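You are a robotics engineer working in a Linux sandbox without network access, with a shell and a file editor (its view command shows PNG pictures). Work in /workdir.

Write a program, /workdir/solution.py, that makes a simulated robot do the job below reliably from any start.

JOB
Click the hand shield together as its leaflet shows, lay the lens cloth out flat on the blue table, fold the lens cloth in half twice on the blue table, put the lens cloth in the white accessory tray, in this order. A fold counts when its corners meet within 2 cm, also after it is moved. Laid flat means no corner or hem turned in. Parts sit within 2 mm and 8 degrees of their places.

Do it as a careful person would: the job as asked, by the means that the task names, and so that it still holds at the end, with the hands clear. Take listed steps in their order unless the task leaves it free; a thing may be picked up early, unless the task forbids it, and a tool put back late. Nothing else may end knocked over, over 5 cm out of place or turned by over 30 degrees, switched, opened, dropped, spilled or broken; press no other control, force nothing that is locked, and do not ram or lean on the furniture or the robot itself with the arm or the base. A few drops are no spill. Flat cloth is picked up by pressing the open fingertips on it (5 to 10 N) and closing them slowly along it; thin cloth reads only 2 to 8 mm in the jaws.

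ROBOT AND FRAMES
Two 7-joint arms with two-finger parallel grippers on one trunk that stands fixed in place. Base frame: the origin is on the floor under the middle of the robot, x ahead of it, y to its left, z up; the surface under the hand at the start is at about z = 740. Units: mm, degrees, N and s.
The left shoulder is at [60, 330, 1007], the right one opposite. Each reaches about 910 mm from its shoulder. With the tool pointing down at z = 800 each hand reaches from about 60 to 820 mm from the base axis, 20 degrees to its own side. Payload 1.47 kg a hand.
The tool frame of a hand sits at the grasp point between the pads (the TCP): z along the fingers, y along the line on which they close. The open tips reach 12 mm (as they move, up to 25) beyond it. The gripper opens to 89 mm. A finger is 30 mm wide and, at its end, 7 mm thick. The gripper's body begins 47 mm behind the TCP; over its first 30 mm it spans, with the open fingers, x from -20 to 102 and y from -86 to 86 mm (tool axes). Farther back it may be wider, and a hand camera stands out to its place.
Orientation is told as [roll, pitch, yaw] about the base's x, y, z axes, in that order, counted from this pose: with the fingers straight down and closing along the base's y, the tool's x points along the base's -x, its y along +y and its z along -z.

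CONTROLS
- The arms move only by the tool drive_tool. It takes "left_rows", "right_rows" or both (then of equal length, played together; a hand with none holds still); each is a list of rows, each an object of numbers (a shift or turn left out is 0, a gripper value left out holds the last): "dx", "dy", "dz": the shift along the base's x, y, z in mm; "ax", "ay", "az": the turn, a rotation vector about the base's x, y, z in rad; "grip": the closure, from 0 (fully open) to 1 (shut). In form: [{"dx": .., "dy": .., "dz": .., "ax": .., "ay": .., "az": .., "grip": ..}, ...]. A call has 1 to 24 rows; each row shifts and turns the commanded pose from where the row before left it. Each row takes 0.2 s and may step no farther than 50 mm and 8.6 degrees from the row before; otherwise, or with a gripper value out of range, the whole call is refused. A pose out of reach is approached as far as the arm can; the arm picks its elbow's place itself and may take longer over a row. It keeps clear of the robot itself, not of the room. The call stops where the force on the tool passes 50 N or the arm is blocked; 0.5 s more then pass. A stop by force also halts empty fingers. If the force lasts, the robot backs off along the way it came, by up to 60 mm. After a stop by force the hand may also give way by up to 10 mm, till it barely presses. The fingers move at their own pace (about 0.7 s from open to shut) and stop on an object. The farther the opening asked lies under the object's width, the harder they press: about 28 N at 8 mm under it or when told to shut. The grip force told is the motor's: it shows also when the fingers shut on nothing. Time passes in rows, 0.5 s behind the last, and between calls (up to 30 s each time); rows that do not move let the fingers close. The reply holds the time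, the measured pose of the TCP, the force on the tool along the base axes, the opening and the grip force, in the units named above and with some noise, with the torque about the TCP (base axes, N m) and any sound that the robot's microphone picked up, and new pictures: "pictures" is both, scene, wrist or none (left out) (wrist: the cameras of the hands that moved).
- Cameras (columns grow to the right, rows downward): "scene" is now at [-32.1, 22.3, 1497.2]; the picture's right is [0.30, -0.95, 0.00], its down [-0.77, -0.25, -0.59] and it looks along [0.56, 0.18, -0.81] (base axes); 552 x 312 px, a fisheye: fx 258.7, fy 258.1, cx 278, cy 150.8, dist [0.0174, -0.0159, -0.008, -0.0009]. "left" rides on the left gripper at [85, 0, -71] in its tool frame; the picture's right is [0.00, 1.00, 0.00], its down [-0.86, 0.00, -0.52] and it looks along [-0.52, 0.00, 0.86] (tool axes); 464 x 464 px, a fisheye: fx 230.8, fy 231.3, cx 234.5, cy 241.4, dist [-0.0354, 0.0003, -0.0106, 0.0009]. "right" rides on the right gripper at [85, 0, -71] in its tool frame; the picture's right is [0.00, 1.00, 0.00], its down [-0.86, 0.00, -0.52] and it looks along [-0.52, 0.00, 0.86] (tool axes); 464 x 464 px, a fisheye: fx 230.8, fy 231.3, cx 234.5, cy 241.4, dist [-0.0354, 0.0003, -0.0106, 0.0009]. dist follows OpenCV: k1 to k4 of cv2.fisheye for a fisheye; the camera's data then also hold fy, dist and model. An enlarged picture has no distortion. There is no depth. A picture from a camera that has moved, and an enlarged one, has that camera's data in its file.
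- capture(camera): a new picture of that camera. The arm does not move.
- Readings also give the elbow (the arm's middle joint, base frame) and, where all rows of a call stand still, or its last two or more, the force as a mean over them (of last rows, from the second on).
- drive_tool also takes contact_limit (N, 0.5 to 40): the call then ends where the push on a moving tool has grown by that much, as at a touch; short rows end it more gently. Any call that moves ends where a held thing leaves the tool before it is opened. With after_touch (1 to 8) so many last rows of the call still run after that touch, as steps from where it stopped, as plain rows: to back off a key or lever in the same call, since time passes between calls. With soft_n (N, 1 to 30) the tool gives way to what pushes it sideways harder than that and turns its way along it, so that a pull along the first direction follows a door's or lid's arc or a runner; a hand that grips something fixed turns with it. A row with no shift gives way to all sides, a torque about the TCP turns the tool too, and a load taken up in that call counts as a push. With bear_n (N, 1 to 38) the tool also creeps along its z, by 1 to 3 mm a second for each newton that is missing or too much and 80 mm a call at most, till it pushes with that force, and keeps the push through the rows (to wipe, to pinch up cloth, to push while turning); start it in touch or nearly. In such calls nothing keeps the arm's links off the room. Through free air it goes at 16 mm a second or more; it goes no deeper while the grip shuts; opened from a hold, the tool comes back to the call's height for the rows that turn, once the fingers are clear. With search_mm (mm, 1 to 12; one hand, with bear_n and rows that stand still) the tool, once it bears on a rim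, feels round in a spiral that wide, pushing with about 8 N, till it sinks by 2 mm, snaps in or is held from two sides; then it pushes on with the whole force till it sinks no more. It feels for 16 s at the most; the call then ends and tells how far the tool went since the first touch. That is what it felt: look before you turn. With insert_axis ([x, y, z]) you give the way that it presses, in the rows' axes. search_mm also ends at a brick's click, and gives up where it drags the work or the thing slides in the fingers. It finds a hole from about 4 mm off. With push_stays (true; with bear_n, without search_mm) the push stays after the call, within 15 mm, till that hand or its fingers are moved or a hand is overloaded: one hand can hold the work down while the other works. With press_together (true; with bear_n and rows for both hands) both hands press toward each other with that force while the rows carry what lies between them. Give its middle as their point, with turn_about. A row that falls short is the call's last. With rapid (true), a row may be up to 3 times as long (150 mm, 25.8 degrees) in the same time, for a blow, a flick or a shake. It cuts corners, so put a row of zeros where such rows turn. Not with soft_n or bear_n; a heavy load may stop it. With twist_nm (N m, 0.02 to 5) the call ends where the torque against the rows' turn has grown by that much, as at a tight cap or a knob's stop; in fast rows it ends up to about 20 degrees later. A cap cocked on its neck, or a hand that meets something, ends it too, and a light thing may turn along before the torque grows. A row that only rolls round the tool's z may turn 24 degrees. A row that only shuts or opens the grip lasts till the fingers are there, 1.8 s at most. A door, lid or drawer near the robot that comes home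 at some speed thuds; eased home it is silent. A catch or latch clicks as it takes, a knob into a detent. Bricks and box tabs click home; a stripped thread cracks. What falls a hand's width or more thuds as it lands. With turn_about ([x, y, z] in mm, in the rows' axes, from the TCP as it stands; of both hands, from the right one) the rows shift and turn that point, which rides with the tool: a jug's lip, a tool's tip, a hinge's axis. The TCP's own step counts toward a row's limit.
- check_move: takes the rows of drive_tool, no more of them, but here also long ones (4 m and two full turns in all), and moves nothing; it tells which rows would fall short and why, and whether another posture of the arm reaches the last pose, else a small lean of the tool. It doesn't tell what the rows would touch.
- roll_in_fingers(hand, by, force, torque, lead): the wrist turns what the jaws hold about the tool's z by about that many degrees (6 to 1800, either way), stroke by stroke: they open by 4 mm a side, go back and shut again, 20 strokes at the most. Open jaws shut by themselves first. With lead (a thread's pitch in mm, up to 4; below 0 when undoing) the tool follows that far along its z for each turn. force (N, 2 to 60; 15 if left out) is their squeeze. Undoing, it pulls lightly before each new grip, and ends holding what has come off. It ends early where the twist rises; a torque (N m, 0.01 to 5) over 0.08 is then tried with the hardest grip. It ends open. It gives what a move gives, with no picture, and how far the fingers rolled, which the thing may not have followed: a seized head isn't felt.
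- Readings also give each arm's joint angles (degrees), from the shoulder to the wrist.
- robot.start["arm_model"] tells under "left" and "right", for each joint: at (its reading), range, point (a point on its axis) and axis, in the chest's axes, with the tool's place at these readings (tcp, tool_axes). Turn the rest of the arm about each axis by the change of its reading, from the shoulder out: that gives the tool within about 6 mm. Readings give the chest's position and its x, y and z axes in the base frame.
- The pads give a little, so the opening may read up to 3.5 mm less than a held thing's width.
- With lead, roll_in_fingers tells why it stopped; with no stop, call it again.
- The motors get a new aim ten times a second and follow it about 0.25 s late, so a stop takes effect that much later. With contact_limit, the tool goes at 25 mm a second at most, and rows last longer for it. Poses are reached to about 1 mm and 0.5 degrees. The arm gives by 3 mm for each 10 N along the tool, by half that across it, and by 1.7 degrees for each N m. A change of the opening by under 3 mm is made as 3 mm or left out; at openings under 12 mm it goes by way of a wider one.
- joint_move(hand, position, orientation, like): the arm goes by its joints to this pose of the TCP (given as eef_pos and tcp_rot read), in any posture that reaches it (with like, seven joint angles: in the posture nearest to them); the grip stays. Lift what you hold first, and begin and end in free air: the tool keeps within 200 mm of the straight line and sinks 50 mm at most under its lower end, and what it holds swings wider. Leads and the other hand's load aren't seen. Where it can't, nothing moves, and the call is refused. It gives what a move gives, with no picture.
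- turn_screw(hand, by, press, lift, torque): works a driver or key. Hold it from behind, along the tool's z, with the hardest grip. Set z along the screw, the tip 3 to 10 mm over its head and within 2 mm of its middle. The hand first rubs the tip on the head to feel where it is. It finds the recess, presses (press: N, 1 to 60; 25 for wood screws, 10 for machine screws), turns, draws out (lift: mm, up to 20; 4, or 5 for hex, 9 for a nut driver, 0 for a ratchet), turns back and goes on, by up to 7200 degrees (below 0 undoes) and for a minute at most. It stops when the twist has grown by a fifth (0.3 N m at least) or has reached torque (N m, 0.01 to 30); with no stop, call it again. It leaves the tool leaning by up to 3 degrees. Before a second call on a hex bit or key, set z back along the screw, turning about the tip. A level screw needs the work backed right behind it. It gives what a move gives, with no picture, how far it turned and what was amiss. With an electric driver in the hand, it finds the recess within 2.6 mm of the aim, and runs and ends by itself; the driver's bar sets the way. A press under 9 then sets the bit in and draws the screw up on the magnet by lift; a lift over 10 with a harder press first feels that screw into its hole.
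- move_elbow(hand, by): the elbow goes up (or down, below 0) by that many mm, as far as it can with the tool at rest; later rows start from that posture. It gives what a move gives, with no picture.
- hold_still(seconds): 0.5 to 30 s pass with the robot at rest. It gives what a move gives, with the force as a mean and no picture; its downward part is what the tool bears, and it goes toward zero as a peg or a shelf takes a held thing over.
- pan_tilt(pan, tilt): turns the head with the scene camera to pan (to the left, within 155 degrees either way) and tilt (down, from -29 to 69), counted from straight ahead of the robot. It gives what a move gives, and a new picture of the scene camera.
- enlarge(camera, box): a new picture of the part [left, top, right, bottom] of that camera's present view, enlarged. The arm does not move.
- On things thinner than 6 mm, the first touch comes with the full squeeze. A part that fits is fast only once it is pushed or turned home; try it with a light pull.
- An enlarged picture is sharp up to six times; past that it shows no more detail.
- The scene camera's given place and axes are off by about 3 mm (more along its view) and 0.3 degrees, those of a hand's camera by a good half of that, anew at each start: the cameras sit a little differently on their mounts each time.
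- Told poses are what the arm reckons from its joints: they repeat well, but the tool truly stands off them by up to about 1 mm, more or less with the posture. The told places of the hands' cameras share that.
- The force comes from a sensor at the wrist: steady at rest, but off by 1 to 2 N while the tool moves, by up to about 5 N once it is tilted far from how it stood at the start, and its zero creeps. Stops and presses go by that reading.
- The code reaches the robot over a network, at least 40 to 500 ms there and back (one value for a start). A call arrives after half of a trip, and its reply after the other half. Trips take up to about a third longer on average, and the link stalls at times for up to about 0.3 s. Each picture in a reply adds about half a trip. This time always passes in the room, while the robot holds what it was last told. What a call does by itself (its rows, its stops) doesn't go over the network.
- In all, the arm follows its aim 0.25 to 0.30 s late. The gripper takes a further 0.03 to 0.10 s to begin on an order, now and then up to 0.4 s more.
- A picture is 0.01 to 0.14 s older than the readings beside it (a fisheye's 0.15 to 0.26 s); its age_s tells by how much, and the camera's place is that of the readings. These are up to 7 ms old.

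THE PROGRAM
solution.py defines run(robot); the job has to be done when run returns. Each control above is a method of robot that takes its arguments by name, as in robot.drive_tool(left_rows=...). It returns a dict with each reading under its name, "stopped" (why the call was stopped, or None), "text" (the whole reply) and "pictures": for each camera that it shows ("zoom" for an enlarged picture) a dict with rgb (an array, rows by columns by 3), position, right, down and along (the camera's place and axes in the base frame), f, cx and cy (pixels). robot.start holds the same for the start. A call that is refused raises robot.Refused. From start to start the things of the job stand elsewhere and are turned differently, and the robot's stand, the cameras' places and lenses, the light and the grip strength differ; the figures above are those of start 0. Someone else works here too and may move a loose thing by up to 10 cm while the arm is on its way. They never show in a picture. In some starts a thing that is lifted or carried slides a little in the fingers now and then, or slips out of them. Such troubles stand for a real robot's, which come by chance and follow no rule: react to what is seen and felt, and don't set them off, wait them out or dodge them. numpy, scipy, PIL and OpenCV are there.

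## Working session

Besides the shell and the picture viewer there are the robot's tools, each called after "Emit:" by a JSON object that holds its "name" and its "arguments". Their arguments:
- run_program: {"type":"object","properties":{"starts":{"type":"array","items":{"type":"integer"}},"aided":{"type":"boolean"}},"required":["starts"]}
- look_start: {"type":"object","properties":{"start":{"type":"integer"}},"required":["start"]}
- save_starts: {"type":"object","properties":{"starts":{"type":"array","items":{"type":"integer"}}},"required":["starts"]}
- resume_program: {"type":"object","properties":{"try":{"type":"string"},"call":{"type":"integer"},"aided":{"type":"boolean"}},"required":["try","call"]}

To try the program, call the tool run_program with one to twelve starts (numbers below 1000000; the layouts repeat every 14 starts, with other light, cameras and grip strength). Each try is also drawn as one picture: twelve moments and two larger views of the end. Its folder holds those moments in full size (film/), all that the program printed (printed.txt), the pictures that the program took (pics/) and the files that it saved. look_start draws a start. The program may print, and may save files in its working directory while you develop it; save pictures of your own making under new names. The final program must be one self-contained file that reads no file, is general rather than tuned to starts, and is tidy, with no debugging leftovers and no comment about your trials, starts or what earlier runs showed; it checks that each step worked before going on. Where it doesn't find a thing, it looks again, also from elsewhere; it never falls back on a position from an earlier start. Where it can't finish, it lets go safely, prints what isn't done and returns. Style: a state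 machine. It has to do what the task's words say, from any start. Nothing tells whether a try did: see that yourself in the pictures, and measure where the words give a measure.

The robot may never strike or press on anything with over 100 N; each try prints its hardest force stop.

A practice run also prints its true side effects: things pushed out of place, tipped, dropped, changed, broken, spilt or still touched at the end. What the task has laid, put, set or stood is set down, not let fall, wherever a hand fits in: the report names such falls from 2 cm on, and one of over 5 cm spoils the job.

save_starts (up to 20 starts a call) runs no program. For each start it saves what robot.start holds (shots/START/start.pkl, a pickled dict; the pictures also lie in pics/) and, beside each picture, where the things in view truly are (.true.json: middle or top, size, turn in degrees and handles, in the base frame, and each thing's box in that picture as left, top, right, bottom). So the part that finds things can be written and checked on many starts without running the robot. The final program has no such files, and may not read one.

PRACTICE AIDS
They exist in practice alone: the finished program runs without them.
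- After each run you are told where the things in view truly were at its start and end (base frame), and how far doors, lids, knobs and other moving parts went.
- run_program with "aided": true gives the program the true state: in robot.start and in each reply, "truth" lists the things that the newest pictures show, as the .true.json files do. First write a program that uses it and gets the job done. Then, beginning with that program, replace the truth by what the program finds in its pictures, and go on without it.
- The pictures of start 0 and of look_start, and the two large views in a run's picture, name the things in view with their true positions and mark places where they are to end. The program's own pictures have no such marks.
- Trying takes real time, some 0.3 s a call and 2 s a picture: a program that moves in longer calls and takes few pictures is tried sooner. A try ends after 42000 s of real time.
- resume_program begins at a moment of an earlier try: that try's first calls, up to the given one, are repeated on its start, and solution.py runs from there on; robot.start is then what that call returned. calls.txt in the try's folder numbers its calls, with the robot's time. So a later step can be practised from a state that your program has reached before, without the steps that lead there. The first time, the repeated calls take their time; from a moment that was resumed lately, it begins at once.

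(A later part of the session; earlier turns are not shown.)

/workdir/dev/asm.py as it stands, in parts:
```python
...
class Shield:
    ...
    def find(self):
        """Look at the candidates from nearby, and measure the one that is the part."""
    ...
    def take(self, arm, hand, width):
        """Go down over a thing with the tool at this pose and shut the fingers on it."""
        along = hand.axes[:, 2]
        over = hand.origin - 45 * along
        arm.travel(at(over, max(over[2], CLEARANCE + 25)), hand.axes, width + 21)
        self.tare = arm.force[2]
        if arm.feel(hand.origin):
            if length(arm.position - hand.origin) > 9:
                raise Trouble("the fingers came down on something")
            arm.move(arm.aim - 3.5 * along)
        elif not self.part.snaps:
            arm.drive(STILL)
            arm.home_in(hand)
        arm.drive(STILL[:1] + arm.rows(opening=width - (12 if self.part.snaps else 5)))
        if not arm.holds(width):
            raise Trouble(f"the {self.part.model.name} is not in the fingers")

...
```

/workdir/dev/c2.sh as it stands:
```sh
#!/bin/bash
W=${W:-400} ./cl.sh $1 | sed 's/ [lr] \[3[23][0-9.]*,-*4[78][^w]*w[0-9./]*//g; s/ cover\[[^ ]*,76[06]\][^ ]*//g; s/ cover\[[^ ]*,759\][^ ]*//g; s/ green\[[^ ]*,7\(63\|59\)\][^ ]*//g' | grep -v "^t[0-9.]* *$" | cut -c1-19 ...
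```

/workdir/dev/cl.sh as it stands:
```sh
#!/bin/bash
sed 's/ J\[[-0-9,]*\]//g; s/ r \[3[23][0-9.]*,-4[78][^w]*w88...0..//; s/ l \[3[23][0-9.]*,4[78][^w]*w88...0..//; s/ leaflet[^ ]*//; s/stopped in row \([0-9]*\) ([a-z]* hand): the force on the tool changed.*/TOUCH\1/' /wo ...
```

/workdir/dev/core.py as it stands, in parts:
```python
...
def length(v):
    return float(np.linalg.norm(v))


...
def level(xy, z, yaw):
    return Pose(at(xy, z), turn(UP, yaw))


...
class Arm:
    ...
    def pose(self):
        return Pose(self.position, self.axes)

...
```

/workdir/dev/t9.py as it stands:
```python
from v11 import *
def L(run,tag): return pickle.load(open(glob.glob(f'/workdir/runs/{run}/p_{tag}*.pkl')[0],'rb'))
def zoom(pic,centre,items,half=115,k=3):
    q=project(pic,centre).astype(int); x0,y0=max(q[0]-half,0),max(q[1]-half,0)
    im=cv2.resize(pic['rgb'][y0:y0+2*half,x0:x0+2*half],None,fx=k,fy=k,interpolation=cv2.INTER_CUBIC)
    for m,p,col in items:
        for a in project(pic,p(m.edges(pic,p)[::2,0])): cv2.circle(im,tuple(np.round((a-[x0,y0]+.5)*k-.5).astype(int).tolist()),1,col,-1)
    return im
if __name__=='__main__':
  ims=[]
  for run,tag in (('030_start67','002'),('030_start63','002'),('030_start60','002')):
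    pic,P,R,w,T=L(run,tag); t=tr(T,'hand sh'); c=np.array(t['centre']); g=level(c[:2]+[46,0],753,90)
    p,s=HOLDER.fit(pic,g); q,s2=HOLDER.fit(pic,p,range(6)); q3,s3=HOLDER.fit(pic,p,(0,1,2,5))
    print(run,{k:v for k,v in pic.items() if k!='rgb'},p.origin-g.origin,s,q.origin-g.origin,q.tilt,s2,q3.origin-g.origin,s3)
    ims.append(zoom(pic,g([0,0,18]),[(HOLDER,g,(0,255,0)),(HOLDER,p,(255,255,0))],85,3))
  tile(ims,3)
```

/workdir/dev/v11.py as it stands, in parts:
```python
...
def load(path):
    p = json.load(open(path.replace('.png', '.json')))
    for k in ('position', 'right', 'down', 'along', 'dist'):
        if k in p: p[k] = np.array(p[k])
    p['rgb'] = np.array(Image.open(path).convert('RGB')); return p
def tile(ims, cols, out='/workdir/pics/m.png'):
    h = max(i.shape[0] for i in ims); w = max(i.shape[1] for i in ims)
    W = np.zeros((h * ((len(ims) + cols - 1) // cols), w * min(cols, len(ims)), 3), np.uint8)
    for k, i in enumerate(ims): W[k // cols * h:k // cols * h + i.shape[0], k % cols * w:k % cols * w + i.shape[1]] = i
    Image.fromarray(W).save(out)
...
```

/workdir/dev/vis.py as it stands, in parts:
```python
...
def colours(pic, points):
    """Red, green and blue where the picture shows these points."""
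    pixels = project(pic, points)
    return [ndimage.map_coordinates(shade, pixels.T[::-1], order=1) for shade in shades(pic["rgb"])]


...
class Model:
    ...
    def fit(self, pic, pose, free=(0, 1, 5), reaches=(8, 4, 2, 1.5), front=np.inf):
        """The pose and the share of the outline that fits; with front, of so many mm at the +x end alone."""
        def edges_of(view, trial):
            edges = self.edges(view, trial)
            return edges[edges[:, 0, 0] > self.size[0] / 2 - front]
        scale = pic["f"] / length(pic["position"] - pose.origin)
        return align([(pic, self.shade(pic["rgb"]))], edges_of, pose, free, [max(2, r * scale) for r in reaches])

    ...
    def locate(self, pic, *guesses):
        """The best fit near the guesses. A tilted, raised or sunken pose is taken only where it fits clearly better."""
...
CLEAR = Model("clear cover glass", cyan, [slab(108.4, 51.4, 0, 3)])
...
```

```bash
cd /workdir/dev; ./c2.sh 032_start81 | awk '/grip socket/&&/p_nothing/{f=1} /t1[5-9][0-9]\./{f=1} f' | cut -c1-170 | head -190
```

```text
t153.6 r [608.5,-271.0,850.6] [-0.1,-0.3,-88.9] F[-0.1,0.1,0.3] w70.0/0.1  
  pic 019_find glass[419,-261,755]y-126t9 shield[434,5,771]y0t0 shield[603,8,766]y-90t0
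    locate dark green filter glass [ 607.9 -188.4  756.9] yaw 91.3 tilt 3.5 share 0.81
== PICK_PART
t155.8 r [607.0,-192.0,823.4] [0.2,3.3,-88.7] F[-0.1,0.1,0.2] w72.8/0.1  
t158.6 r [606.9,-188.9,776.7] [0.1,3.3,-88.7] F[-0.3,0.1,0.2] w72.8/0.0  
t159.8 r [607.0,-189.1,777.1] [0.2,3.3,-88.7] F[-0.2,0.2,0.2] w72.8/0.1  
t161.2 r [607.1,-190.2,777.0] [0.1,3.3,-88.7] F[-0.1,0.2,0.2] w72.8/0.1  
t163.3 r [607.1,-190.1,777.1] [0.1,3.3,-88.7] F[-0.2,0.4,0.2] w50.8/17.0  
== LINE_UP
t164.6 r [606.9,-190.6,821.3] [0.1,3.2,-88.7] F[-0.3,0.3,-0.1] w50.8/16.4  
t166.8 r [548.4,10.4,821.9] [-0.1,-0.1,-89.7] F[0.0,0.1,-0.1] w50.8/16.8  
  pic 020_size_up green[548,10,804]y-90t3 glass[418,-261,755]y-126t9 shield[434,5,771]y0t0 shield[603,8,766]y-90t0
    fit dark green filter glass [548.4  11.  802.9] yaw 90.3 moved [ 0.6 -0.   1.5] [-0.   3.8 -0. ] share 0.86
!! the part has slid in the fingers
== CLEAR_HANDS
t168.2 r [548.5,10.2,821.9] [-0.1,-0.1,-89.7] F[-0.1,0.2,-0.2] w50.8/16.3  
t170.5 r [607.1,-189.6,821.6] [0.0,3.4,-88.4] F[-0.2,0.4,-0.2] w50.8/16.7  
t171.5 r [607.6,-189.4,797.7] [0.1,3.4,-88.3] F[-0.3,0.0,0.0] w50.8/16.5  
t173.4 r [607.4,-189.7,777.0] [0.0,3.4,-88.4] F[-0.3,0.2,0.6] w50.8/16.3 TOUCH6
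t175.1 r [606.5,-193.2,841.2] [0.0,3.4,-88.3] F[-0.3,0.3,-0.2] w62.8/0.0  
t176.5 r [607.3,-193.2,841.7] [0.0,3.4,-88.3] F[-0.2,0.3,0.1] w62.8/0.1  
== SURVEY
t180.1 r [481.3,-75.8,1028.4] [0.0,8.2,179.9] F[-0.4,0.3,-0.2] w70.0/0.1  
  pic 021_survey glass[418,-261,755]y-126t9 shield[434,5,771]y0t0 shield[603,8,766]y-90t0
    fit red shell [603.   10.3 754.3] yaw -0.1 moved [-4.63  0.22  0.  ] [ 0.   0.  -0.1] share 0.99
    fit red shell [612.1  10.3 754.3] yaw 179.9 moved [-4.48 -0.2   0.  ] [ 0.   0.  -0.1] share 0.91
    fit window holder [649.3  10.  754.3] yaw 89.9 moved [-0.29 -0.29  0.  ] [0. 0. 0.] share 0.99
    fit grip socket [550.7  10.4 754.3] yaw -0.1 moved [1.64 0.02 0.  ] [0. 0. 0.] share 0.88
    fit window holder [557.5  10.3 754.3] yaw -90.1 moved [ 0.03 -8.64  0.  ] [0. 0. 0.] share 0.02
    fit grip socket [654.4  -0.  754.3] yaw 179.9 moved [11.75 10.26  0.  ] [0. 0. 0.] share 0.17
t184.1 r [648.4,-74.3,861.1] [0.0,0.0,-90.1] F[-0.3,0.3,0.2] w70.0/0.1  
  pic 022_measure glass[418,-261,755]y-126t9 shield[434,5,771]y0t0 shield[603,8,766]y-90t0
    fit window holder [649.4   9.5 754.1] yaw 89.9 moved [-0.78 -0.42 -0.22] [ 0.   0.  -0.1] share 1.00
== FIND_PART
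    locate dark green filter glass [ 609.6 -189.1  747.6] yaw 91.0 tilt 4.0 share 0.99
    locate dark green filter glass [646.4  16.3 762.5] yaw 90.7 tilt 5.0 share 0.94
    locate dark green filter glass [550.6 -18.  758.5] yaw 90.7 tilt 15.7 share 0.58
    locate dark green filter glass [ 527.5 -189.7  760.6] yaw 90.4 tilt 0.0 share 0.91
t187.3 r [608.5,-270.3,849.7] [0.3,-0.2,-89.1] F[-0.3,0.3,0.0] w70.0/0.0  
  pic 023_find glass[418,-261,755]y-126t9 shield[434,5,771]y0t0 shield[603,8,766]y-90t0
    locate dark green filter glass [ 606.6 -186.7  760.6] yaw 91.4 tilt 0.0 share 0.80
== PICK_PART
t189.5 r [606.5,-186.5,825.0] [0.3,-0.1,-88.8] F[-0.2,0.2,0.2] w70.0/0.1  
t192.1 r [606.3,-187.1,779.7] [0.3,-0.1,-88.8] F[-0.1,0.3,0.0] w70.0/0.2  
t193.3 r [606.3,-186.8,780.1] [0.3,-0.1,-88.8] F[-0.2,0.3,0.1] w70.0/0.1  
t195.5 r [606.3,-186.8,780.0] [0.3,-0.1,-88.8] F[0.1,0.1,0.1] w50.8/16.1  
== LINE_UP
t196.7 r [606.6,-186.8,820.3] [0.2,-0.1,-88.8] F[-0.2,0.3,-0.4] w50.8/16.1  
t198.9 r [549.3,9.7,820.5] [0.1,0.0,-90.1] F[-0.4,0.0,-0.3] w50.8/16.6  
  pic 024_size_up green[549,9,800]y-90t0 glass[418,-261,755]y-126t9 shield[434,5,771]y0t0 shield[603,8,766]y-90t0
    fit dark green filter glass [549.6   9.1 798.9] yaw 89.9 moved [-0.61 -0.22 -1.06] [0.  0.1 0. ] share 0.95
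t201.2 r [649.9,10.1,809.5] [0.2,0.1,-90.1] F[0.1,-0.1,0.2] w50.8/16.2  
t202.4 r [649.2,10.2,799.0] [0.1,0.0,-90.1] F[0.0,0.4,0.1] w50.8/16.1  
t203.6 r [649.4,10.3,799.2] [0.2,0.0,-90.1] F[-0.1,0.3,0.1] w50.8/16.0  
  pic 025_line_up green[649,9,779]y-90t0 glass[418,-261,755]y-126t9 shield[434,5,771]y0t0 shield[603,8,766]y-90t0
    fit window holder [649.5   9.  754.1] yaw 89.9 moved [-0.44 -0.02  0.  ] [0. 0. 0.] share 0.98
    fit dark green filter glass [649.7   9.9 777.6] yaw 89.9 moved [ 0.2 -0.   0. ] [0. 0. 0.] share 0.89
t206.2 r [648.8,9.5,793.5] [5.7,0.1,-90.2] F[-0.3,0.2,-0.1] w50.8/16.4  
t208.6 r [647.6,9.5,791.3] [-0.1,0.0,-90.0] F[-0.1,0.4,0.1] w50.8/16.4  
== SEAT_PART
t210.3 r [648.0,9.9,784.3] [-0.1,0.0,-90.0] F[-0.2,0.3,0.4] w50.8/15.7 TOUCH3
t211.9 r [648.2,9.3,849.0] [-0.1,0.0,-90.0] F[-0.1,0.3,-0.4] w63.2/0.1  
== CHECK_PART
t213.5 r [648.5,-76.1,861.2] [0.2,0.1,-90.3] F[0.0,0.3,0.0] w63.2/0.0  
  pic 026_measure glass[418,-261,755]y-126t9 shield[434,5,771]y0t0 shield[601,8,766]y-90t0
    fit window holder [647.6   9.4 754.4] yaw 89.8 moved [0.42 1.86 0.28] [ 0.  0. -0.] share 1.00
== FIND_PART
    locate clear cover glass [ 532.4 -181.8  775.7] yaw 89.7 tilt 5.0 share 0.98
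    locate clear cover glass [642.4   5.5 793.7] yaw 88.5 tilt 7.3 share 0.98
    locate clear cover glass [550.3 -17.  755.1] yaw 90.2 tilt 15.9 share 0.58
    locate clear cover glass [ 411.1 -217.6  793.8] yaw 162.2 tilt 46.7 share 0.48
t217.0 r [531.3,-271.9,850.1] [0.3,0.0,-90.3] F[-0.2,0.4,0.2] w63.2/0.2  
  pic 027_find glass[418,-261,755]y-126t9 shield[434,5,771]y0t0 shield[601,8,766]y-90t0
    locate clear cover glass [ 530.1 -187.3  760.9] yaw 89.9 tilt 0.0 share 1.00
== PICK_PART
t219.0 r [530.6,-187.8,824.9] [0.3,0.0,-90.3] F[0.0,0.2,0.2] w72.4/0.0  
t221.6 r [530.7,-187.9,779.8] [0.2,0.0,-90.3] F[-0.1,0.2,0.2] w72.4/0.1  
t222.8 r [530.8,-187.9,780.2] [0.3,0.0,-90.3] F[-0.3,0.4,0.2] w72.4/0.0  
t225.0 r [530.8,-188.0,780.2] [0.2,0.0,-90.3] F[-0.2,0.2,0.2] w51.2/16.3  
== LINE_UP
t226.2 r [530.3,-188.1,821.2] [0.2,0.0,-90.3] F[-0.2,0.1,0.1] w51.2/16.9  
t228.4 r [547.8,9.7,820.8] [0.2,0.0,-90.3] F[-0.1,0.2,-0.1] w51.2/17.0  
  pic 028_size_up cover[548,9,800]y-90t0 glass[418,-261,755]y-126t9 shield[434,5,771]y0t0 shield[601,8,766]y-90t0
    fit clear cover glass [547.9   9.9 799.8] yaw 89.7 moved [ 0.17 -0.06 -0.51] [ 0.  -0.1  0. ] share 0.96
t230.7 r [648.0,8.9,810.2] [0.3,0.1,-90.3] F[-0.1,0.2,0.2] w51.2/17.2  
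t231.9 r [647.8,8.7,799.1] [0.2,0.1,-90.3] F[-0.2,0.2,0.1] w51.2/16.7  
  pic 029_line_up cover[648,8,778]y-90t0 glass[418,-261,755]y-126t9 shield[434,5,771]y0t0 shield[601,8,766]y-90t0
    fit window holder [647.9   8.6 754.4] yaw 89.8 moved [-0.83 -0.34  0.  ] [0. 0. 0.] share 0.96
    fit clear cover glass [647.8   8.8 778.2] yaw 89.7 moved [-0.15  0.    0.  ] [0. 0. 0.] share 0.97
t235.7 r [647.6,8.0,793.1] [5.6,0.1,-90.4] F[-0.2,0.5,0.0] w51.2/16.4  
t238.2 r [646.4,8.0,790.8] [0.5,-0.1,-90.3] F[-0.2,0.5,-0.1] w51.2/16.9  
== SEAT_PART
t239.5 r [646.9,8.1,787.2] [0.5,-0.1,-90.3] F[-0.3,0.2,0.3] w51.2/16.8 TOUCH2
t241.2 r [645.6,8.4,851.7] [0.3,0.0,-90.3] F[-0.3,0.3,-0.1] w63.2/0.1  
== CHECK_PART
t242.8 r [647.8,-76.6,861.6] [-0.3,0.3,-90.1] F[-0.4,0.3,0.3] w63.2/0.1  
  pic 030_measure glass[418,-261,755]y-126t9 shield[434,5,771]y0t0 shield[600,8,766]y-90t0
    fit window holder [646.5   8.9 754.4] yaw 89.7 moved [0.31 1.43 0.02] [ 0.   0.  -0.1] share 1.00
== FIND_PART
    locate yellow retainer [ 423.9 -253.1  767.9] yaw 55.0 tilt 11.3 share 0.95
    locate yellow retainer [ 440.7 -259.5  700.4] yaw -0.5 tilt 17.4 share 0.54
    locate yellow retainer [575.  193.7 805.5] yaw 97.2 tilt 42.8 share 0.54
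    locate yellow retainer [813.7 114.8 748.4] yaw 91.7 tilt 32.2 share 0.48
t247.1 r [370.5,-328.4,846.4] [-0.5,-0.1,-125.3] F[-0.1,0.3,0.2] w63.2/0.1  
  pic 031_find glass[418,-261,755]y-126t9 shield[434,5,771]y0t0 shield[600,8,766]y-90t0
    locate yellow retainer [ 418.9 -260.6  753.8] yaw 54.4 tilt 8.7 share 1.00
== PICK_PART
t249.2 r [414.1,-270.3,822.9] [-1.8,8.6,-125.8] F[-0.1,0.3,0.1] w72.4/0.0  
t252.0 r [416.9,-263.5,774.1] [-1.8,8.5,-125.8] F[0.0,0.5,0.5] w72.4/0.0  
t253.7 r [416.7,-263.7,774.3] [-1.8,8.6,-125.8] F[-0.1,0.2,0.7] w51.2/27.7  
== LINE_UP
t254.9 r [417.4,-264.2,825.0] [-1.8,8.5,-125.9] F[-0.3,0.4,0.0] w51.2/28.1  
t257.5 r [545.6,9.6,824.4] [-0.1,0.2,-90.5] F[-0.1,0.2,-0.1] w51.2/28.2  
  pic 032_size_up glass[546,10,804]y-91t0 shield[434,5,771]y0t0 shield[600,8,766]y-90t0
    fit yellow retainer [545.5  10.2 798.7] yaw 89.5 moved [0.52 0.02 0.28] [ 0.  -0.2 -0. ] share 0.98
t259.9 r [645.9,7.9,814.1] [-0.1,0.2,-90.6] F[-0.3,0.2,-0.3] w51.2/28.1  
t261.1 r [645.7,8.3,804.1] [-0.2,0.2,-90.6] F[-0.1,0.3,0.0] w51.2/27.9  
t262.3 r [645.8,8.5,804.6] [-0.1,0.2,-90.6] F[-0.2,0.2,0.0] w51.2/27.4  
  pic 033_line_up glass[646,9,784]y-91t0 shield[434,5,771]y0t0 shield[600,8,766]y-90t0
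    fit window holder [646.8   8.8 754.4] yaw 89.7 moved [-0.14 -0.26  0.  ] [0. 0. 0.] share 0.87
    fit yellow retainer [645.7   9.3 778.9] yaw 89.4 moved [0.14 0.   0.  ] [0. 0. 0.] share 0.92
t265.1 r [645.1,8.5,800.8] [5.2,2.7,-90.4] F[-0.3,0.5,0.2] w51.2/28.2  
t268.2 r [644.9,6.8,796.0] [-0.1,-0.1,-90.3] F[0.2,0.4,0.2] w50.8/27.8  
== SEAT_PART
t269.4 r [645.3,7.1,796.0] [-0.1,-0.1,-90.3] F[-0.2,0.2,0.3] w50.8/27.9 TOUCH1
t271.2 r [644.7,6.9,795.7] [0.2,0.0,-90.4] F[1.1,0.4,13.7] w50.8/27.9  
t272.8 r [644.6,6.8,795.5] [0.5,0.2,-90.4] F[1.7,0.9,23.6] w51.2/28.1  
t274.4 r [644.6,6.8,795.5] [0.6,0.3,-90.4] F[1.7,0.9,31.5] w51.2/28.3  
t275.9 r [644.6,6.6,795.2] [0.6,0.3,-90.4] F[0.4,-0.2,37.8] w51.2/28.0  
t277.8 r [645.0,6.6,796.1] [0.4,0.3,-90.4] F[-1.9,-0.9,7.1] w50.8/27.5 stopped in row 3 (right hand): the arm was blocked (hand on something  
!! stopped in row 3 (right hand): the arm was blocked (hand on something outside); the commanded pose is now the measured one
== LINE_UP
t278.9 r [644.8,6.2,822.7] [0.6,0.4,-90.4] F[-0.1,0.3,0.4] w50.8/27.5  
t280.7 r [546.4,9.1,822.6] [0.1,0.1,-90.4] F[-0.1,0.1,-0.1] w50.8/28.0  
  pic 034_size_up glass[547,10,803]y-91t0 shield[434,5,771]y0t0 shield[598,8,766]y-91t0
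    fit yellow retainer [546.5   9.3 797. ] yaw 89.6 moved [ 0.2  -0.07  0.36] [-0.   0.3 -0. ] share 0.94
t283.1 r [646.9,8.5,812.0] [0.2,0.6,-90.3] F[-0.3,0.0,-0.4] w50.8/28.1  
t284.4 r [646.4,8.5,802.1] [0.2,0.6,-90.3] F[0.1,0.4,0.1] w50.8/28.4  
t285.6 r [646.5,8.5,802.5] [0.2,0.6,-90.3] F[-0.1,0.2,0.1] w50.8/28.0  
  pic 035_line_up glass[647,9,783]y-90t1 shield[434,5,771]y0t0 shield[598,8,766]y-91t0
    fit window holder [644.9   8.  754.4] yaw 89.7 moved [-0.76  1.84  0.  ] [0. 0. 0.] share 0.81
    fit yellow retainer [646.7   9.4 776.9] yaw 89.7 moved [ 0.46 -0.   -0.  ] [0. 0. 0.] share 0.77
t288.4 r [644.1,7.9,798.9] [5.6,2.9,-90.2] F[-0.2,0.2,0.2] w50.8/28.0  
t291.4 r [644.1,5.7,795.9] [0.1,0.3,-90.3] F[0.0,0.4,4.7] w50.8/27.7  
== SEAT_PART
t292.7 r [644.1,5.5,795.9] [0.0,0.2,-90.3] F[-0.1,0.5,1.9] w50.8/28.3 TOUCH1
t294.3 r [643.6,5.7,795.8] [0.4,0.3,-90.4] F[1.5,0.3,12.6] w50.8/28.0  
t295.9 r [643.4,5.9,795.4] [0.5,0.4,-90.4] F[0.5,0.6,24.3] w50.8/27.9  
t297.5 r [643.3,5.8,795.4] [0.7,0.4,-90.4] F[2.4,0.6,31.2] w50.8/27.7  
t298.9 r [643.4,5.8,795.4] [0.7,0.5,-90.4] F[1.3,0.6,37.4] w50.8/28.0  
t300.3 r [643.4,5.8,795.3] [0.7,0.5,-90.4] F[0.6,-0.2,42.4] w50.8/28.0  
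t302.2 r [643.9,5.6,795.8] [0.5,0.6,-90.4] F[-2.5,-0.6,5.5] w50.8/28.5 stopped in row 3 (right hand): the arm was blocked (hand on something  
!! stopped in row 3 (right hand): the arm was blocked (hand on something outside); the commanded pose is now the measured one
== LINE_UP
t303.4 r [643.9,5.9,823.8] [0.9,0.6,-90.4] F[-0.1,0.6,0.4] w50.8/27.8  
t305.2 r [544.6,8.1,822.8] [0.2,0.0,-90.4] F[-0.2,0.3,0.1] w50.8/27.9  
  pic 036_size_up glass[545,9,803]y-90t0 shield[434,5,771]y0t0 shield[597,7,766]y-91t0
    fit yellow retainer [544.9   8.9 797.6] yaw 89.6 moved [ 0.81 -0.16  0.77] [0.  0.3 0. ] share 0.87
t307.5 r [645.2,6.6,812.7] [0.3,0.0,-90.4] F[-0.1,0.4,0.0] w50.8/27.8  
t308.7 r [644.8,7.0,801.5] [0.3,0.0,-90.4] F[0.0,0.4,0.1] w50.8/27.6  
t309.9 r [644.9,7.0,802.3] [0.3,0.1,-90.4] F[0.1,0.3,-0.1] w50.8/28.0  
  pic 037_line_up glass[645,8,782]y-90t0 shield[434,5,771]y0t0 shield[597,7,766]y-91t0
    fit window holder [644.3   6.9 754.4] yaw 89.7 moved [-1.19  0.65  0.  ] [0. 0. 0.] share 0.70
    fit yellow retainer [645.2   7.8 777.1] yaw 89.6 moved [-0.09  0.    0.  ] [0. 0. 0.] share 0.96
t312.7 r [643.4,6.5,799.4] [5.8,3.0,-90.2] F[0.0,0.6,-0.1] w50.8/27.5  
t315.8 r [643.4,4.8,795.7] [0.2,0.3,-90.3] F[-0.1,0.3,4.3] w50.8/27.6  
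== SEAT_PART
t317.0 r [643.3,4.8,795.7] [0.1,0.4,-90.2] F[-0.1,0.4,1.8] w50.8/28.0 TOUCH1
t318.6 r [643.1,4.8,795.7] [0.4,0.6,-90.2] F[1.4,0.8,12.5] w50.8/27.7  
t320.2 r [643.0,4.8,795.7] [0.6,0.6,-90.2] F[2.1,1.2,23.3] w50.8/27.7  
t321.8 r [643.0,4.7,795.6] [0.8,0.6,-90.2] F[2.0,1.4,31.4] w50.8/28.1  
t323.2 r [643.0,4.8,795.5] [0.7,0.6,-90.2] F[0.0,-0.3,39.0] w50.8/28.4  
t324.6 r [643.0,4.7,795.5] [0.8,0.6,-90.2] F[0.1,-0.5,42.5] w50.8/27.6  
t326.6 r [643.2,4.7,795.9] [0.5,0.7,-90.3] F[-2.0,-0.7,3.7] w50.8/27.2 stopped in row 3 (right hand): the arm was blocked (hand on something  
!! stopped in row 3 (right hand): the arm was blocked (hand on something outside); the commanded pose is now the measured one
== CLEAR_HANDS
t327.7 r [643.4,4.2,823.2] [0.9,0.7,-90.2] F[0.0,0.5,0.6] w50.8/28.2  
t330.5 r [418.0,-263.4,822.6] [-1.4,8.5,-125.7] F[0.0,0.5,-0.1] w50.8/28.2  
t331.6 r [417.4,-263.6,792.3] [-1.4,8.5,-125.7] F[0.0,0.4,-0.1] w50.8/27.7  
t333.5 r [417.7,-263.0,774.4] [-1.4,8.6,-125.7] F[0.0,0.1,1.4] w50.8/28.3 TOUCH6
t335.1 r [412.5,-272.2,838.4] [-1.1,8.7,-125.6] F[-0.1,0.5,-0.2] w62.8/0.0  
t336.5 r [413.5,-271.9,838.8] [-1.2,8.7,-125.6] F[-0.1,0.6,0.2] w62.8/0.1  
== SURVEY
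t339.1 r [443.6,-10.8,1027.0] [0.1,8.1,179.9] F[-0.4,0.2,0.1] w70.0/0.1  
  pic 038_survey glass[419,-260,755]y-126t9 shield[434,5,771]y0t0 shield[596,6,766]y-91t0
    fit red shell [603.    7.8 754.4] yaw 179.2 moved [-3.51 -0.44  0.  ] [0.  0.  0.2] share 0.90
    fit red shell [596.2   7.9 754.4] yaw -0.8 moved [-3.35  0.42  0.  ] [0.  0.  0.2] share 0.98
    fit window holder [557.    8.4 754.4] yaw -90.8 moved [0. 0. 0.] [0. 0. 0.] share 0.00
    fit grip socket [649.5  13.2 754.4] yaw 179.2 moved [ 7.59 -6.02  0.  ] [0. 0. 0.] share 0.19
```

```bash
cd /workdir/dev; ./c2.sh 032_start81 | awk '/t34[0-9]\./{f=1} f' | grep -v "    fit red\|locate" | cut -c1-150 | head -75; for r in ../runs/03[012]*; do echo -n "$(basename $r): "; ./c2.sh $(basename $r) | grep -B1 "heard: snap" | grep -o "F\[[^]]*\]" | tr '\n' ' '; echo; done; grep -o "stopped in row 3.*" ../runs/032_start81/log.txt | head -2
```

```text
t343.1 r [641.7,-78.2,860.9] [0.2,-0.2,-90.8] F[0.0,0.4,0.0] w70.0/0.0  
  pic 039_measure glass[419,-260,755]y-126t9 shield[434,5,771]y0t0 shield[596,6,766]y-91t0
    fit window holder [642.7   6.8 754.4] yaw 89.1 moved [-0.38 -0.53  0.  ] [ 0.   0.  -0.1] share 1.00
== FIND_PART
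t347.5 r [371.7,-327.1,846.4] [0.2,0.1,-125.1] F[0.0,0.4,0.2] w70.0/0.1  
  pic 040_find glass[419,-260,755]y-126t9 shield[434,5,771]y0t0 shield[596,6,766]y-91t0
== PICK_PART
t349.6 r [415.6,-269.0,823.1] [-1.4,8.5,-125.9] F[-0.1,0.2,0.3] w72.8/0.0  
t352.4 r [418.8,-263.4,774.0] [-1.5,8.5,-126.0] F[0.2,0.6,0.3] w72.8/0.1  
t353.8 r [418.6,-263.4,774.1] [-1.5,8.5,-126.0] F[-0.1,0.3,0.4] w50.8/28.4  
== LINE_UP
t355.1 r [418.9,-263.0,824.4] [-1.5,8.5,-125.9] F[-0.1,0.3,0.4] w50.8/28.4  
t357.7 r [543.2,7.5,823.7] [0.3,-0.2,-90.9] F[-0.1,0.2,-0.2] w50.8/28.5  
  pic 041_size_up glass[543,8,804]y-91t0 shield[434,5,771]y0t0 shield[596,6,766]y-91t0
    fit yellow retainer [543.3   7.6 798.8] yaw 89.1 moved [0.17 0.04 1.13] [ 0.  -0.3  0. ] share 0.91
t359.9 r [643.9,6.0,812.8] [0.3,-0.2,-90.9] F[0.1,0.5,0.2] w50.8/28.1  
t361.1 r [642.8,5.7,802.7] [0.2,-0.2,-90.9] F[0.0,0.4,-0.2] w50.8/27.9  
t362.3 r [642.9,5.8,803.2] [0.3,-0.1,-90.9] F[-0.1,0.4,-0.1] w50.8/27.3  
  pic 042_line_up glass[643,6,784]y-91t0 shield[434,5,771]y0t0 shield[596,6,766]y-91t0
    fit window holder [642.7   5.8 754.4] yaw 89.1 moved [-1.03 -0.05  0.  ] [0. 0. 0.] share 0.89
    fit yellow retainer [643.    6.2 778.3] yaw 89.1 moved [0.24 0.   0.  ] [0. 0. 0.] share 0.79
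t365.2 r [642.1,5.0,799.5] [5.8,2.3,-90.9] F[-0.3,0.4,0.1] w50.8/27.9  
t368.2 r [641.8,3.1,795.4] [0.2,-0.3,-91.0] F[-0.3,-0.4,2.4] w50.8/27.7  
== SEAT_PART
t369.4 r [642.1,3.2,795.4] [0.1,-0.4,-91.0] F[-0.2,0.2,1.6] w50.8/27.9 TOUCH1
t371.2 r [641.8,3.1,795.1] [0.5,-0.1,-91.1] F[0.7,0.2,13.6] w50.8/27.5  
t372.8 r [641.3,3.1,794.6] [1.1,0.4,-91.1] F[0.2,-0.7,24.3] w50.8/28.0  
t374.4 r [641.4,2.7,793.3] [1.6,0.4,-91.1] F[0.4,-1.1,30.2] w51.2/27.6  heard: snap
t376.2 r [642.5,2.6,794.0] [0.5,0.1,-91.1] F[-1.2,-1.0,2.2] w50.8/27.3  
t378.0 r [641.9,3.3,858.7] [0.3,-0.4,-91.0] F[-0.1,0.2,0.2] w62.8/0.0  
== CHECK_PART
t379.6 r [640.9,-79.3,861.9] [0.1,0.1,-90.8] F[-0.1,0.3,0.2] w62.8/0.0  
  pic 043_measure glass[642,3,774]y-91t0 shield[434,5,771]y0t0 shield[596,4,766]y-91t0
    fit window holder [641.9   5.1 754.4] yaw 88.8 moved [-0.71  0.82  0.  ] [ 0.   0.  -0.2] share 0.53
    fit yellow retainer [642.2   3.8 769.4] yaw 88.8 moved [-2.03  0.48  0.  ] [ 0.   0.  -0.3] share 1.00
== FIND_PART
t383.5 r [458.0,7.4,852.8] [0.0,0.0,178.9] F[-0.2,0.3,0.2] w62.8/0.1  
  pic 044_measure glass[642,3,774]y-91t0 shield[434,5,771]y0t0 shield[596,4,766]y-91t0
    fit grip socket [542.9   6.1 754.4] yaw -1.2 moved [0.66 0.18 0.  ] [ 0.  0. -0.] share 1.00
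t392.4 r [375.9,-77.8,871.0] [0.1,0.2,-89.7] F[-0.2,0.4,0.0] w62.8/0.0  
  pic 045_find glass[642,3,774]y-91t0 shield[434,5,771]y0t0 shield[596,4,766]y-91t0
== PICK_PART
t395.6 r [433.4,40.0,838.9] [1.2,1.4,-89.4] F[-0.3,0.1,0.2] w48.8/0.1  
t398.4 r [434.7,40.7,794.0] [1.2,1.4,-89.4] F[0.0,0.3,0.1] w48.8/0.1  
t400.1 r [434.5,40.8,794.3] [1.2,1.5,-89.4] F[-0.7,0.6,0.7] w28.0/27.8  
== LINE_UP
t401.4 r [433.8,40.2,844.2] [1.3,1.4,-89.4] F[0.0,0.6,0.2] w16.0/0.0 stopped in row 2 (right hand): the held thing left the tool; the comma 
!! stopped in row 2 (right hand): the held thing left the tool; the commanded pose is now the measured one
== CLEAR_HANDS
t403.1 r [432.1,37.8,909.2] [1.3,1.5,-89.4] F[-0.3,0.2,0.0] w28.0/0.1  heard: thud
t404.5 r [432.3,38.9,909.2] [1.3,1.4,-89.4] F[0.0,0.3,-0.1] w28.0/0.1  
== SURVEY
t407.9 r [465.4,-162.6,1028.3] [-0.2,8.2,-180.0] F[-0.2,0.4,0.2] w70.4/0.2  
  pic 046_survey glass[642,3,774]y-91t0 shield[319,40,14]y-140t90 shield[596,4,766]y-91t0
    fit window holder [550.3   6.  754.4] yaw -91.2 moved [ 0.08 -8.15  0.  ] [0. 0. 0.] share 0.03
    fit grip socket [ 6.595e+02 -4.000e-01  7.544e+02] yaw 178.8 moved [-1.16  4.07  0.  ] [0. 0. 0.] share 0.27
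    fit window holder [640.1   1.  754.4] yaw 88.8 moved [-3.11  1.77  0.  ] [0. 0. 0.] share 0.52
    fit grip socket [543.3   6.7 754.4] yaw -1.2 moved [1.34 0.49 0.  ] [0. 0. 0.] share 1.00
t411.8 r [640.4,-80.9,861.4] [-0.2,0.1,-91.3] F[0.1,0.5,0.0] w70.4/0.1  
  pic 047_measure glass[642,3,774]y-91t0 shield[319,40,14]y-140t90 shield[596,4,766]y-91t0
    fit window holder [642.7   5.3 754.4] yaw 88.9 moved [ 1.22 -0.77  0.  ] [0.  0.  0.1] share 0.69
== FIND_PART
t415.7 r [456.6,8.0,853.0] [-0.2,0.2,178.9] F[0.0,0.4,0.0] w70.4/0.0  
  pic 048_measure glass[642,3,774]y-91t0 shield[319,40,14]y-140t90 shield[596,4,766]y-91t0
    fit grip socket [542.8   6.3 754.4] yaw -1.1 moved [0.89 0.08 0.  ] [0.  0.  0.1] share 1.00
t424.6 r [573.7,-91.8,871.9] [-0.1,0.1,-96.7] F[-0.3,0.5,0.1] w70.4/0.0  
  pic 049_find glass[642,3,774]y-91t0 shield[319,40,14]y-140t90 shield[596,4,766]y-91t0
t431.8 r [585.8,123.3,871.7] [0.0,0.1,88.5] F[-0.1,0.4,0.1] w70.4/0.1  
  pic 050_find glass[642,3,774]y-91t0 shield[319,40,14]y-140t90 shield[596,4,766]y-91t0
!! the black grip is not in sight
== CLEAR_HANDS
t435.1 r [586.5,123.0,936.6] [0.0,0.1,88.5] F[-0.2,0.4,0.2] w82.4/0.1  
== SURVEY
030_start56: 
030_start58: F[-0.3,0.5,25.3] F[-1.8,0.3,30.9] F[-3.1,1.2,28.4] F[-3.8,0.1,33.7] 
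030_start60: 
030_start61: F[1.4,0.5,11.0] F[2.3,0.9,19.2] F[-3.5,-2.2,25.9] F[-1.5,-0.2,29.5] 
030_start63: 
030_start64: F[2.6,1.9,11.7] F[4.7,3.6,18.5] F[-0.7,-0.3,25.8] F[-0.1,-0.7,30.2] 
030_start66: F[-0.1,0.9,25.1] F[-1.5,0.0,30.3] F[-3.8,0.7,27.8] F[-3.5,1.7,34.0] 
030_start67: 
031_start46: F[3.3,3.4,11.2] F[3.3,2.8,20.0] F[-2.8,-0.9,25.3] F[-1.3,0.6,30.6] 
031_start56: F[0.7,0.0,14.9] F[-3.6,0.7,27.1] F[-1.9,0.0,19.1] F[-3.6,0.7,29.1] 
031_start59: F[-0.2,0.3,12.6] F[-2.5,1.6,25.3] F[-3.2,1.6,29.2] F[-4.0,1.2,33.9] 
031_start60: F[4.6,2.5,11.4] F[6.2,3.4,18.6] F[-2.1,-1.8,26.2] F[-0.9,-0.5,30.5] 
031_start63: F[1.7,1.2,14.1] F[2.7,1.4,21.9] F[1.8,0.5,13.5] F[1.0,1.1,22.8] 
031_start67: F[0.8,-0.4,24.2] F[1.2,-0.4,29.6] F[-3.0,-1.1,27.0] F[-1.4,0.4,31.2] 
031_start68: 
031_start70: F[0.1,0.2,16.8] F[0.7,0.2,25.1] F[0.0,-0.5,0.7] F[-4.1,1.7,20.0] 
032_start46: F[2.5,1.2,12.1] F[1.3,0.5,22.3] F[-1.9,-1.2,25.6] F[-1.1,-1.0,31.1] 
032_start56: F[-0.2,0.3,14.9] F[-0.8,0.4,26.1] F[-4.3,0.6,21.7] F[-3.3,1.3,26.3] 
032_start60: F[0.8,0.2,11.4] F[2.0,0.7,21.9] F[-2.0,-1.9,26.3] F[-0.6,-0.6,30.4] 
032_start67: F[-0.5,-0.3,23.4] F[1.0,0.0,29.4] F[-2.8,-1.8,25.8] F[-3.7,-1.8,32.4] 
032_start68: 
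032_start71: F[0.7,0.2,12.0] F[0.6,-0.3,22.8] F[-1.9,-1.6,15.3] F[0.0,-0.7,23.3] 
032_start76: F[-0.5,0.2,17.0] F[-1.6,0.5,24.6] F[-0.2,0.0,0.4] F[-2.6,1.4,20.0] 
032_start81: F[0.2,-0.7,24.3] F[0.4,-1.1,30.2] 
stopped in row 3 (right hand): the force on the tool changed by as muc 
stopped in row 3 (right hand): the force on the tool changed by as muc 
```

```bash
cd /workdir/dev; ./c2.sh 032_start68 | awk '/t1[2-9][0-9]\./{f=1} f' | grep -v "    fit red" | cut -c1-170 | head -64
```

```text
t120.2 r [646.9,60.8,792.5] [5.9,0.8,-89.9] F[-1.1,-0.3,4.6] w51.1/17.1  
t122.5 r [646.5,59.4,792.1] [5.9,0.8,-90.0] F[-0.8,1.8,3.8] w51.1/17.7  
t124.7 r [646.4,58.9,792.2] [5.7,0.7,-90.0] F[-1.8,2.2,3.4] w51.1/16.8  
t126.9 r [646.4,58.0,792.3] [5.7,0.7,-90.0] F[-1.8,2.3,3.3] w51.1/16.8  
t129.1 r [647.0,55.3,792.1] [5.9,0.6,-90.1] F[0.3,1.8,2.9] w50.8/17.1  
!! the clear cover glass does not go in
== LINE_UP
t130.8 r [646.7,54.8,819.5] [5.7,0.3,-90.0] F[-0.3,-0.2,-0.7] w50.8/17.3  
t133.2 r [547.7,59.8,821.1] [0.1,0.1,-90.1] F[0.0,-0.2,-0.4] w50.8/16.9  
  pic 017_size_up cover[548,59,800]y-90t0 glass[420,-153,756]y-108t0 shield[434,55,771]y0t0 shield[600,53,766]y-90t0
    fit clear cover glass [547.8  59.  799.1] yaw 89.9 moved [-0.8  -0.05 -1.54] [-0.   0.8  0. ] share 0.99
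t135.1 r [647.2,60.4,809.4] [-0.2,0.7,-90.0] F[-0.2,-0.4,-0.5] w50.8/16.8  
t136.2 r [646.9,60.7,799.2] [-0.1,0.7,-90.0] F[-0.1,-0.1,-0.3] w50.8/16.6  
t137.2 r [646.9,60.7,799.0] [-0.1,0.7,-90.0] F[-0.1,0.0,-0.4] w50.8/16.3  
  pic 018_line_up cover[647,60,778]y-90t0 glass[420,-153,756]y-108t0 shield[434,55,771]y0t0 shield[600,53,766]y-90t0
    fit window holder [647.   58.8 753.4] yaw 89.9 moved [-1.1  -0.87  0.  ] [0. 0. 0.] share 0.22
!! the window holder is not where it was
== LINE_UP
t138.5 r [647.6,60.0,821.6] [-0.1,0.8,-90.0] F[0.2,0.0,0.3] w50.8/16.6  
t140.1 r [547.2,59.7,820.9] [0.0,-0.1,-90.1] F[-0.2,-0.4,-0.2] w45.8/0.0 stopped in row 5 (right hand): the held thing left the tool; the comma 
!! stopped in row 5 (right hand): the held thing left the tool; the commanded pose is now the measured one
== CLEAR_HANDS
t141.5 r [546.5,59.5,886.0] [0.0,-0.1,-90.1] F[-0.2,-0.1,-0.5] w58.1/0.2  
t142.7 r [546.9,59.6,886.2] [0.1,-0.1,-90.1] F[0.1,-0.3,-0.3] w58.1/0.0  
== SURVEY
t145.9 r [466.8,-108.5,1028.0] [0.2,7.8,-180.0] F[0.1,-0.3,-0.3] w70.0/0.1  
  pic 019_survey cover[565,60,764]y-91t0 glass[420,-153,756]y-108t0 shield[434,55,771]y0t0 shield[600,53,766]y-90t0
    fit window holder [645.4  53.9 753.4] yaw 89.8 moved [-0.06 -1.53  0.  ] [0. 0. 0.] share 0.98
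    fit grip socket [546.1  54.5 753.4] yaw -0.2 moved [2.2  0.11 0.  ] [0. 0. 0.] share 0.86
    fit window holder [561.2  56.1 753.4] yaw -90.2 moved [-1.83  0.35  0.  ] [0. 0. 0.] share 0.47
    fit grip socket [647.7  50.  753.4] yaw 179.8 moved [13.21  3.91  0.  ] [0. 0. 0.] share 0.45
t149.6 r [644.1,-29.9,860.8] [0.1,0.0,-90.2] F[-0.1,-0.2,-0.3] w70.0/0.0  
  pic 020_measure cover[565,60,764]y-91t0 glass[420,-153,756]y-108t0 shield[434,55,771]y0t0 shield[600,53,766]y-90t0
    fit window holder [646.1  53.3 753.2] yaw 89.7 moved [-0.67 -2.23 -0.16] [ 0.  0. -0.] share 1.00
== FIND_PART
    locate clear cover glass [563.   56.  777.7] yaw 88.9 tilt 3.1 share 1.00
    locate clear cover glass [636.3  41.6 801. ] yaw 87.6 tilt 7.5 share 0.87
    locate clear cover glass [562.2  17.8 780.7] yaw 88.5 tilt 16.3 share 0.74
    locate clear cover glass [628.8  11.  759.7] yaw 22.5 tilt 0.0 share 0.26
t152.0 r [562.6,-19.8,848.2] [0.0,0.0,-90.9] F[-0.3,-0.1,-0.2] w70.0/0.1  
  pic 021_find cover[565,60,764]y-91t0 glass[420,-153,756]y-108t0 shield[434,55,771]y0t0 shield[600,53,766]y-90t0
    locate clear cover glass [563.2  57.7 759.7] yaw 89.1 tilt 0.0 share 1.00
t153.7 r [645.9,-23.1,848.6] [0.0,-0.1,-92.2] F[0.0,-0.3,-0.2] w70.0/0.1  
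  pic 022_find cover[565,60,764]y-91t0 glass[420,-153,756]y-108t0 shield[434,55,771]y0t0 shield[600,53,766]y-90t0
    locate clear cover glass [646.1  50.9 780.6] yaw 88.1 tilt 8.0 share 0.70
t155.6 r [561.7,-58.9,848.3] [0.2,-0.1,-91.5] F[0.0,-0.2,-0.1] w70.0/0.0  
  pic 023_find cover[565,60,764]y-91t0 glass[420,-153,756]y-108t0 shield[434,55,771]y0t0 shield[600,53,766]y-90t0
    locate clear cover glass [564.8  34.5 769.2] yaw 89.1 tilt 15.8 share 0.59
!! the clear cover glass is not in sight
== CLEAR_HANDS
t157.4 r [561.3,-58.4,913.3] [0.2,-0.1,-91.5] F[0.2,-0.6,-0.5] w81.9/0.1  
t158.6 r [561.8,-58.7,913.6] [0.2,-0.1,-91.5] F[0.0,-0.5,-0.2] w81.9/0.1  
== SURVEY
t161.8 r [397.1,-36.5,1028.1] [0.1,8.1,179.8] F[0.1,-0.4,-0.1] w70.0/0.0  
  pic 024_survey cover[565,60,764]y-91t0 glass[420,-153,756]y-108t0 shield[434,55,771]y0t0 shield[600,53,766]y-90t0
    fit window holder [645.4  53.5 753.2] yaw 89.7 moved [-0.24 -1.78  0.  ] [0. 0. 0.] share 0.79
    fit grip socket [546.1  54.  753.2] yaw -0.3 moved [ 2.5  -0.17  0.  ] [0. 0. 0.] share 1.00
    fit window holder [560.4  56.6 753.2] yaw -90.3 moved [-2.47  5.04  0.  ] [0. 0. 0.] share 0.46
    fit grip socket [648.8  58.  753.2] yaw 179.7 moved [ 6.53 -4.28  0.  ] [0. 0. 0.] share 0.32
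t165.3 r [643.3,-31.3,861.0] [0.0,-0.1,-90.3] F[0.0,-0.3,-0.1] w70.0/0.0  
  pic 025_measure cover[565,60,764]y-91t0 glass[420,-153,756]y-108t0 shield[434,55,771]y0t0 shield[600,53,766]y-90t0
    fit window holder [646.8  53.2 754.2] yaw 89.7 moved [-0.61 -3.24  1.01] [ 0.   0.  -0.1] share 1.00
== FIND_PART
    locate clear cover glass [561.8  59.2 772.7] yaw 88.6 tilt 3.6 share 0.99
```

```bash
cd /workdir/dev; cat > t13.py <<'E'
from t9 import *
def score(pic,pose,model=CLEAR):
    edges = model.edges(pic, pose)
    r, g, b = colours(pic, pose(edges[:, 0] - 1.5 * edges[:, 2]))
    return [round(float(v),2) for v in (np.percentile((b - np.maximum(r, 0.8 * g)) / (b + 20), 25), np.percentile((b - np.maximum(r, 0.8 * g)) / (b + 20), 50),np.percentile((b - np.maximum(r, 0.8 * g)) / (b + 20), 75))], np.median([r,g,b],axis=1).round()
pic,P,R,w,T=L('032_start68','021')
p,s=CLEAR.locate(pic,level([563,57],758,89)); print(p.origin,s,score(pic,p))
q,s=CLEAR.fit(pic,p,(0,1,2,5),(4,3,2,1.5)); print(q.origin,s,score(pic,q))
tile([zoom(pic,p.origin,[]),zoom(pic,p.origin,[(CLEAR,p,(255,255,0))])],2)
for f in sorted(glob.glob('/workdir/runs/032_start*/p_*find.pkl')):
    pic,P,R,w,T=pickle.load(open(f,'rb'))
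    ts=[t for t in T if 'cover' in t['name'] and length((pic['position']-t['centre'])[:2])<15 and t['centre'][1]<70 and abs(t['centre'][2]-759)<1]
    if ts:
        t=ts[0]; p,s=CLEAR.locate(pic,level(t['centre'],758,t['yaw'])); q,s2=CLEAR.fit(pic,p,(0,1,2,5),(4,3,2,1.5)); print(f[14:],round(s,2),score(pic,p),'free z %.1f'%q.origin[2])
E
python3 t13.py
```

```text
[563.13  57.64 758.  ] 1.0 ([-0.19, 0.05, 0.19], array([142., 191., 196.], dtype=float32))
[564.2   59.94 764.23] 1.0 ([0.12, 0.2, 0.22], array([151., 202., 207.], dtype=float32))
032_start46/p_003_find.pkl 1.0 ([0.25, 0.26, 0.26], array([113., 169., 190.], dtype=float32)) free z 759.3
032_start46/p_011_find.pkl 1.0 ([0.25, 0.26, 0.26], array([111., 167., 188.], dtype=float32)) free z 759.3
032_start56/p_003_find.pkl 1.0 ([0.21, 0.22, 0.22], array([130., 181., 190.], dtype=float32)) free z 759.4
032_start56/p_011_find.pkl 1.0 ([0.21, 0.21, 0.22], array([125., 180., 190.], dtype=float32)) free z 759.4
032_start60/p_003_find.pkl 1.0 ([0.18, 0.19, 0.21], array([171., 237., 240.], dtype=float32)) free z 758.4
032_start60/p_011_find.pkl 1.0 ([0.18, 0.21, 0.22], array([161., 223., 230.], dtype=float32)) free z 758.7
032_start67/p_003_find.pkl 1.0 ([0.16, 0.2, 0.22], array([118., 168., 177.], dtype=float32)) free z 761.8
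032_start67/p_011_find.pkl 1.0 ([0.15, 0.19, 0.21], array([118., 165., 173.], dtype=float32)) free z 761.4
032_start68/p_003_find.pkl 1.0 ([0.17, 0.2, 0.2], array([157., 223., 226.], dtype=float32)) free z 759.4
032_start68/p_011_find.pkl 1.0 ([0.17, 0.19, 0.2], array([148., 204., 206.], dtype=float32)) free z 759.2
032_start71/p_003_find.pkl 0.9 ([0.21, 0.23, 0.23], array([138., 204., 218.], dtype=float32)) free z 759.7
032_start71/p_011_find.pkl 1.0 ([0.2, 0.22, 0.23], array([136., 197., 209.], dtype=float32)) free z 759.6
032_start76/p_003_find.pkl 0.95 ([0.24, 0.24, 0.25], array([126., 187., 205.], dtype=float32)) free z 759.8
032_start76/p_011_find.pkl 1.0 ([0.24, 0.24, 0.25], array([107., 162., 176.], dtype=float32)) free z 759.5
032_start76/p_014_find.pkl 0.99 ([0.24, 0.24, 0.24], array([ 95., 146., 159.], dtype=float32)) free z 759.6
032_start81/p_003_find.pkl 1.0 ([0.22, 0.24, 0.25], array([117., 166., 180.], dtype=float32)) free z 760.5
032_start81/p_027_find.pkl 1.0 ([0.22, 0.24, 0.24], array([122., 174., 191.], dtype=float32)) free z 760.4
```

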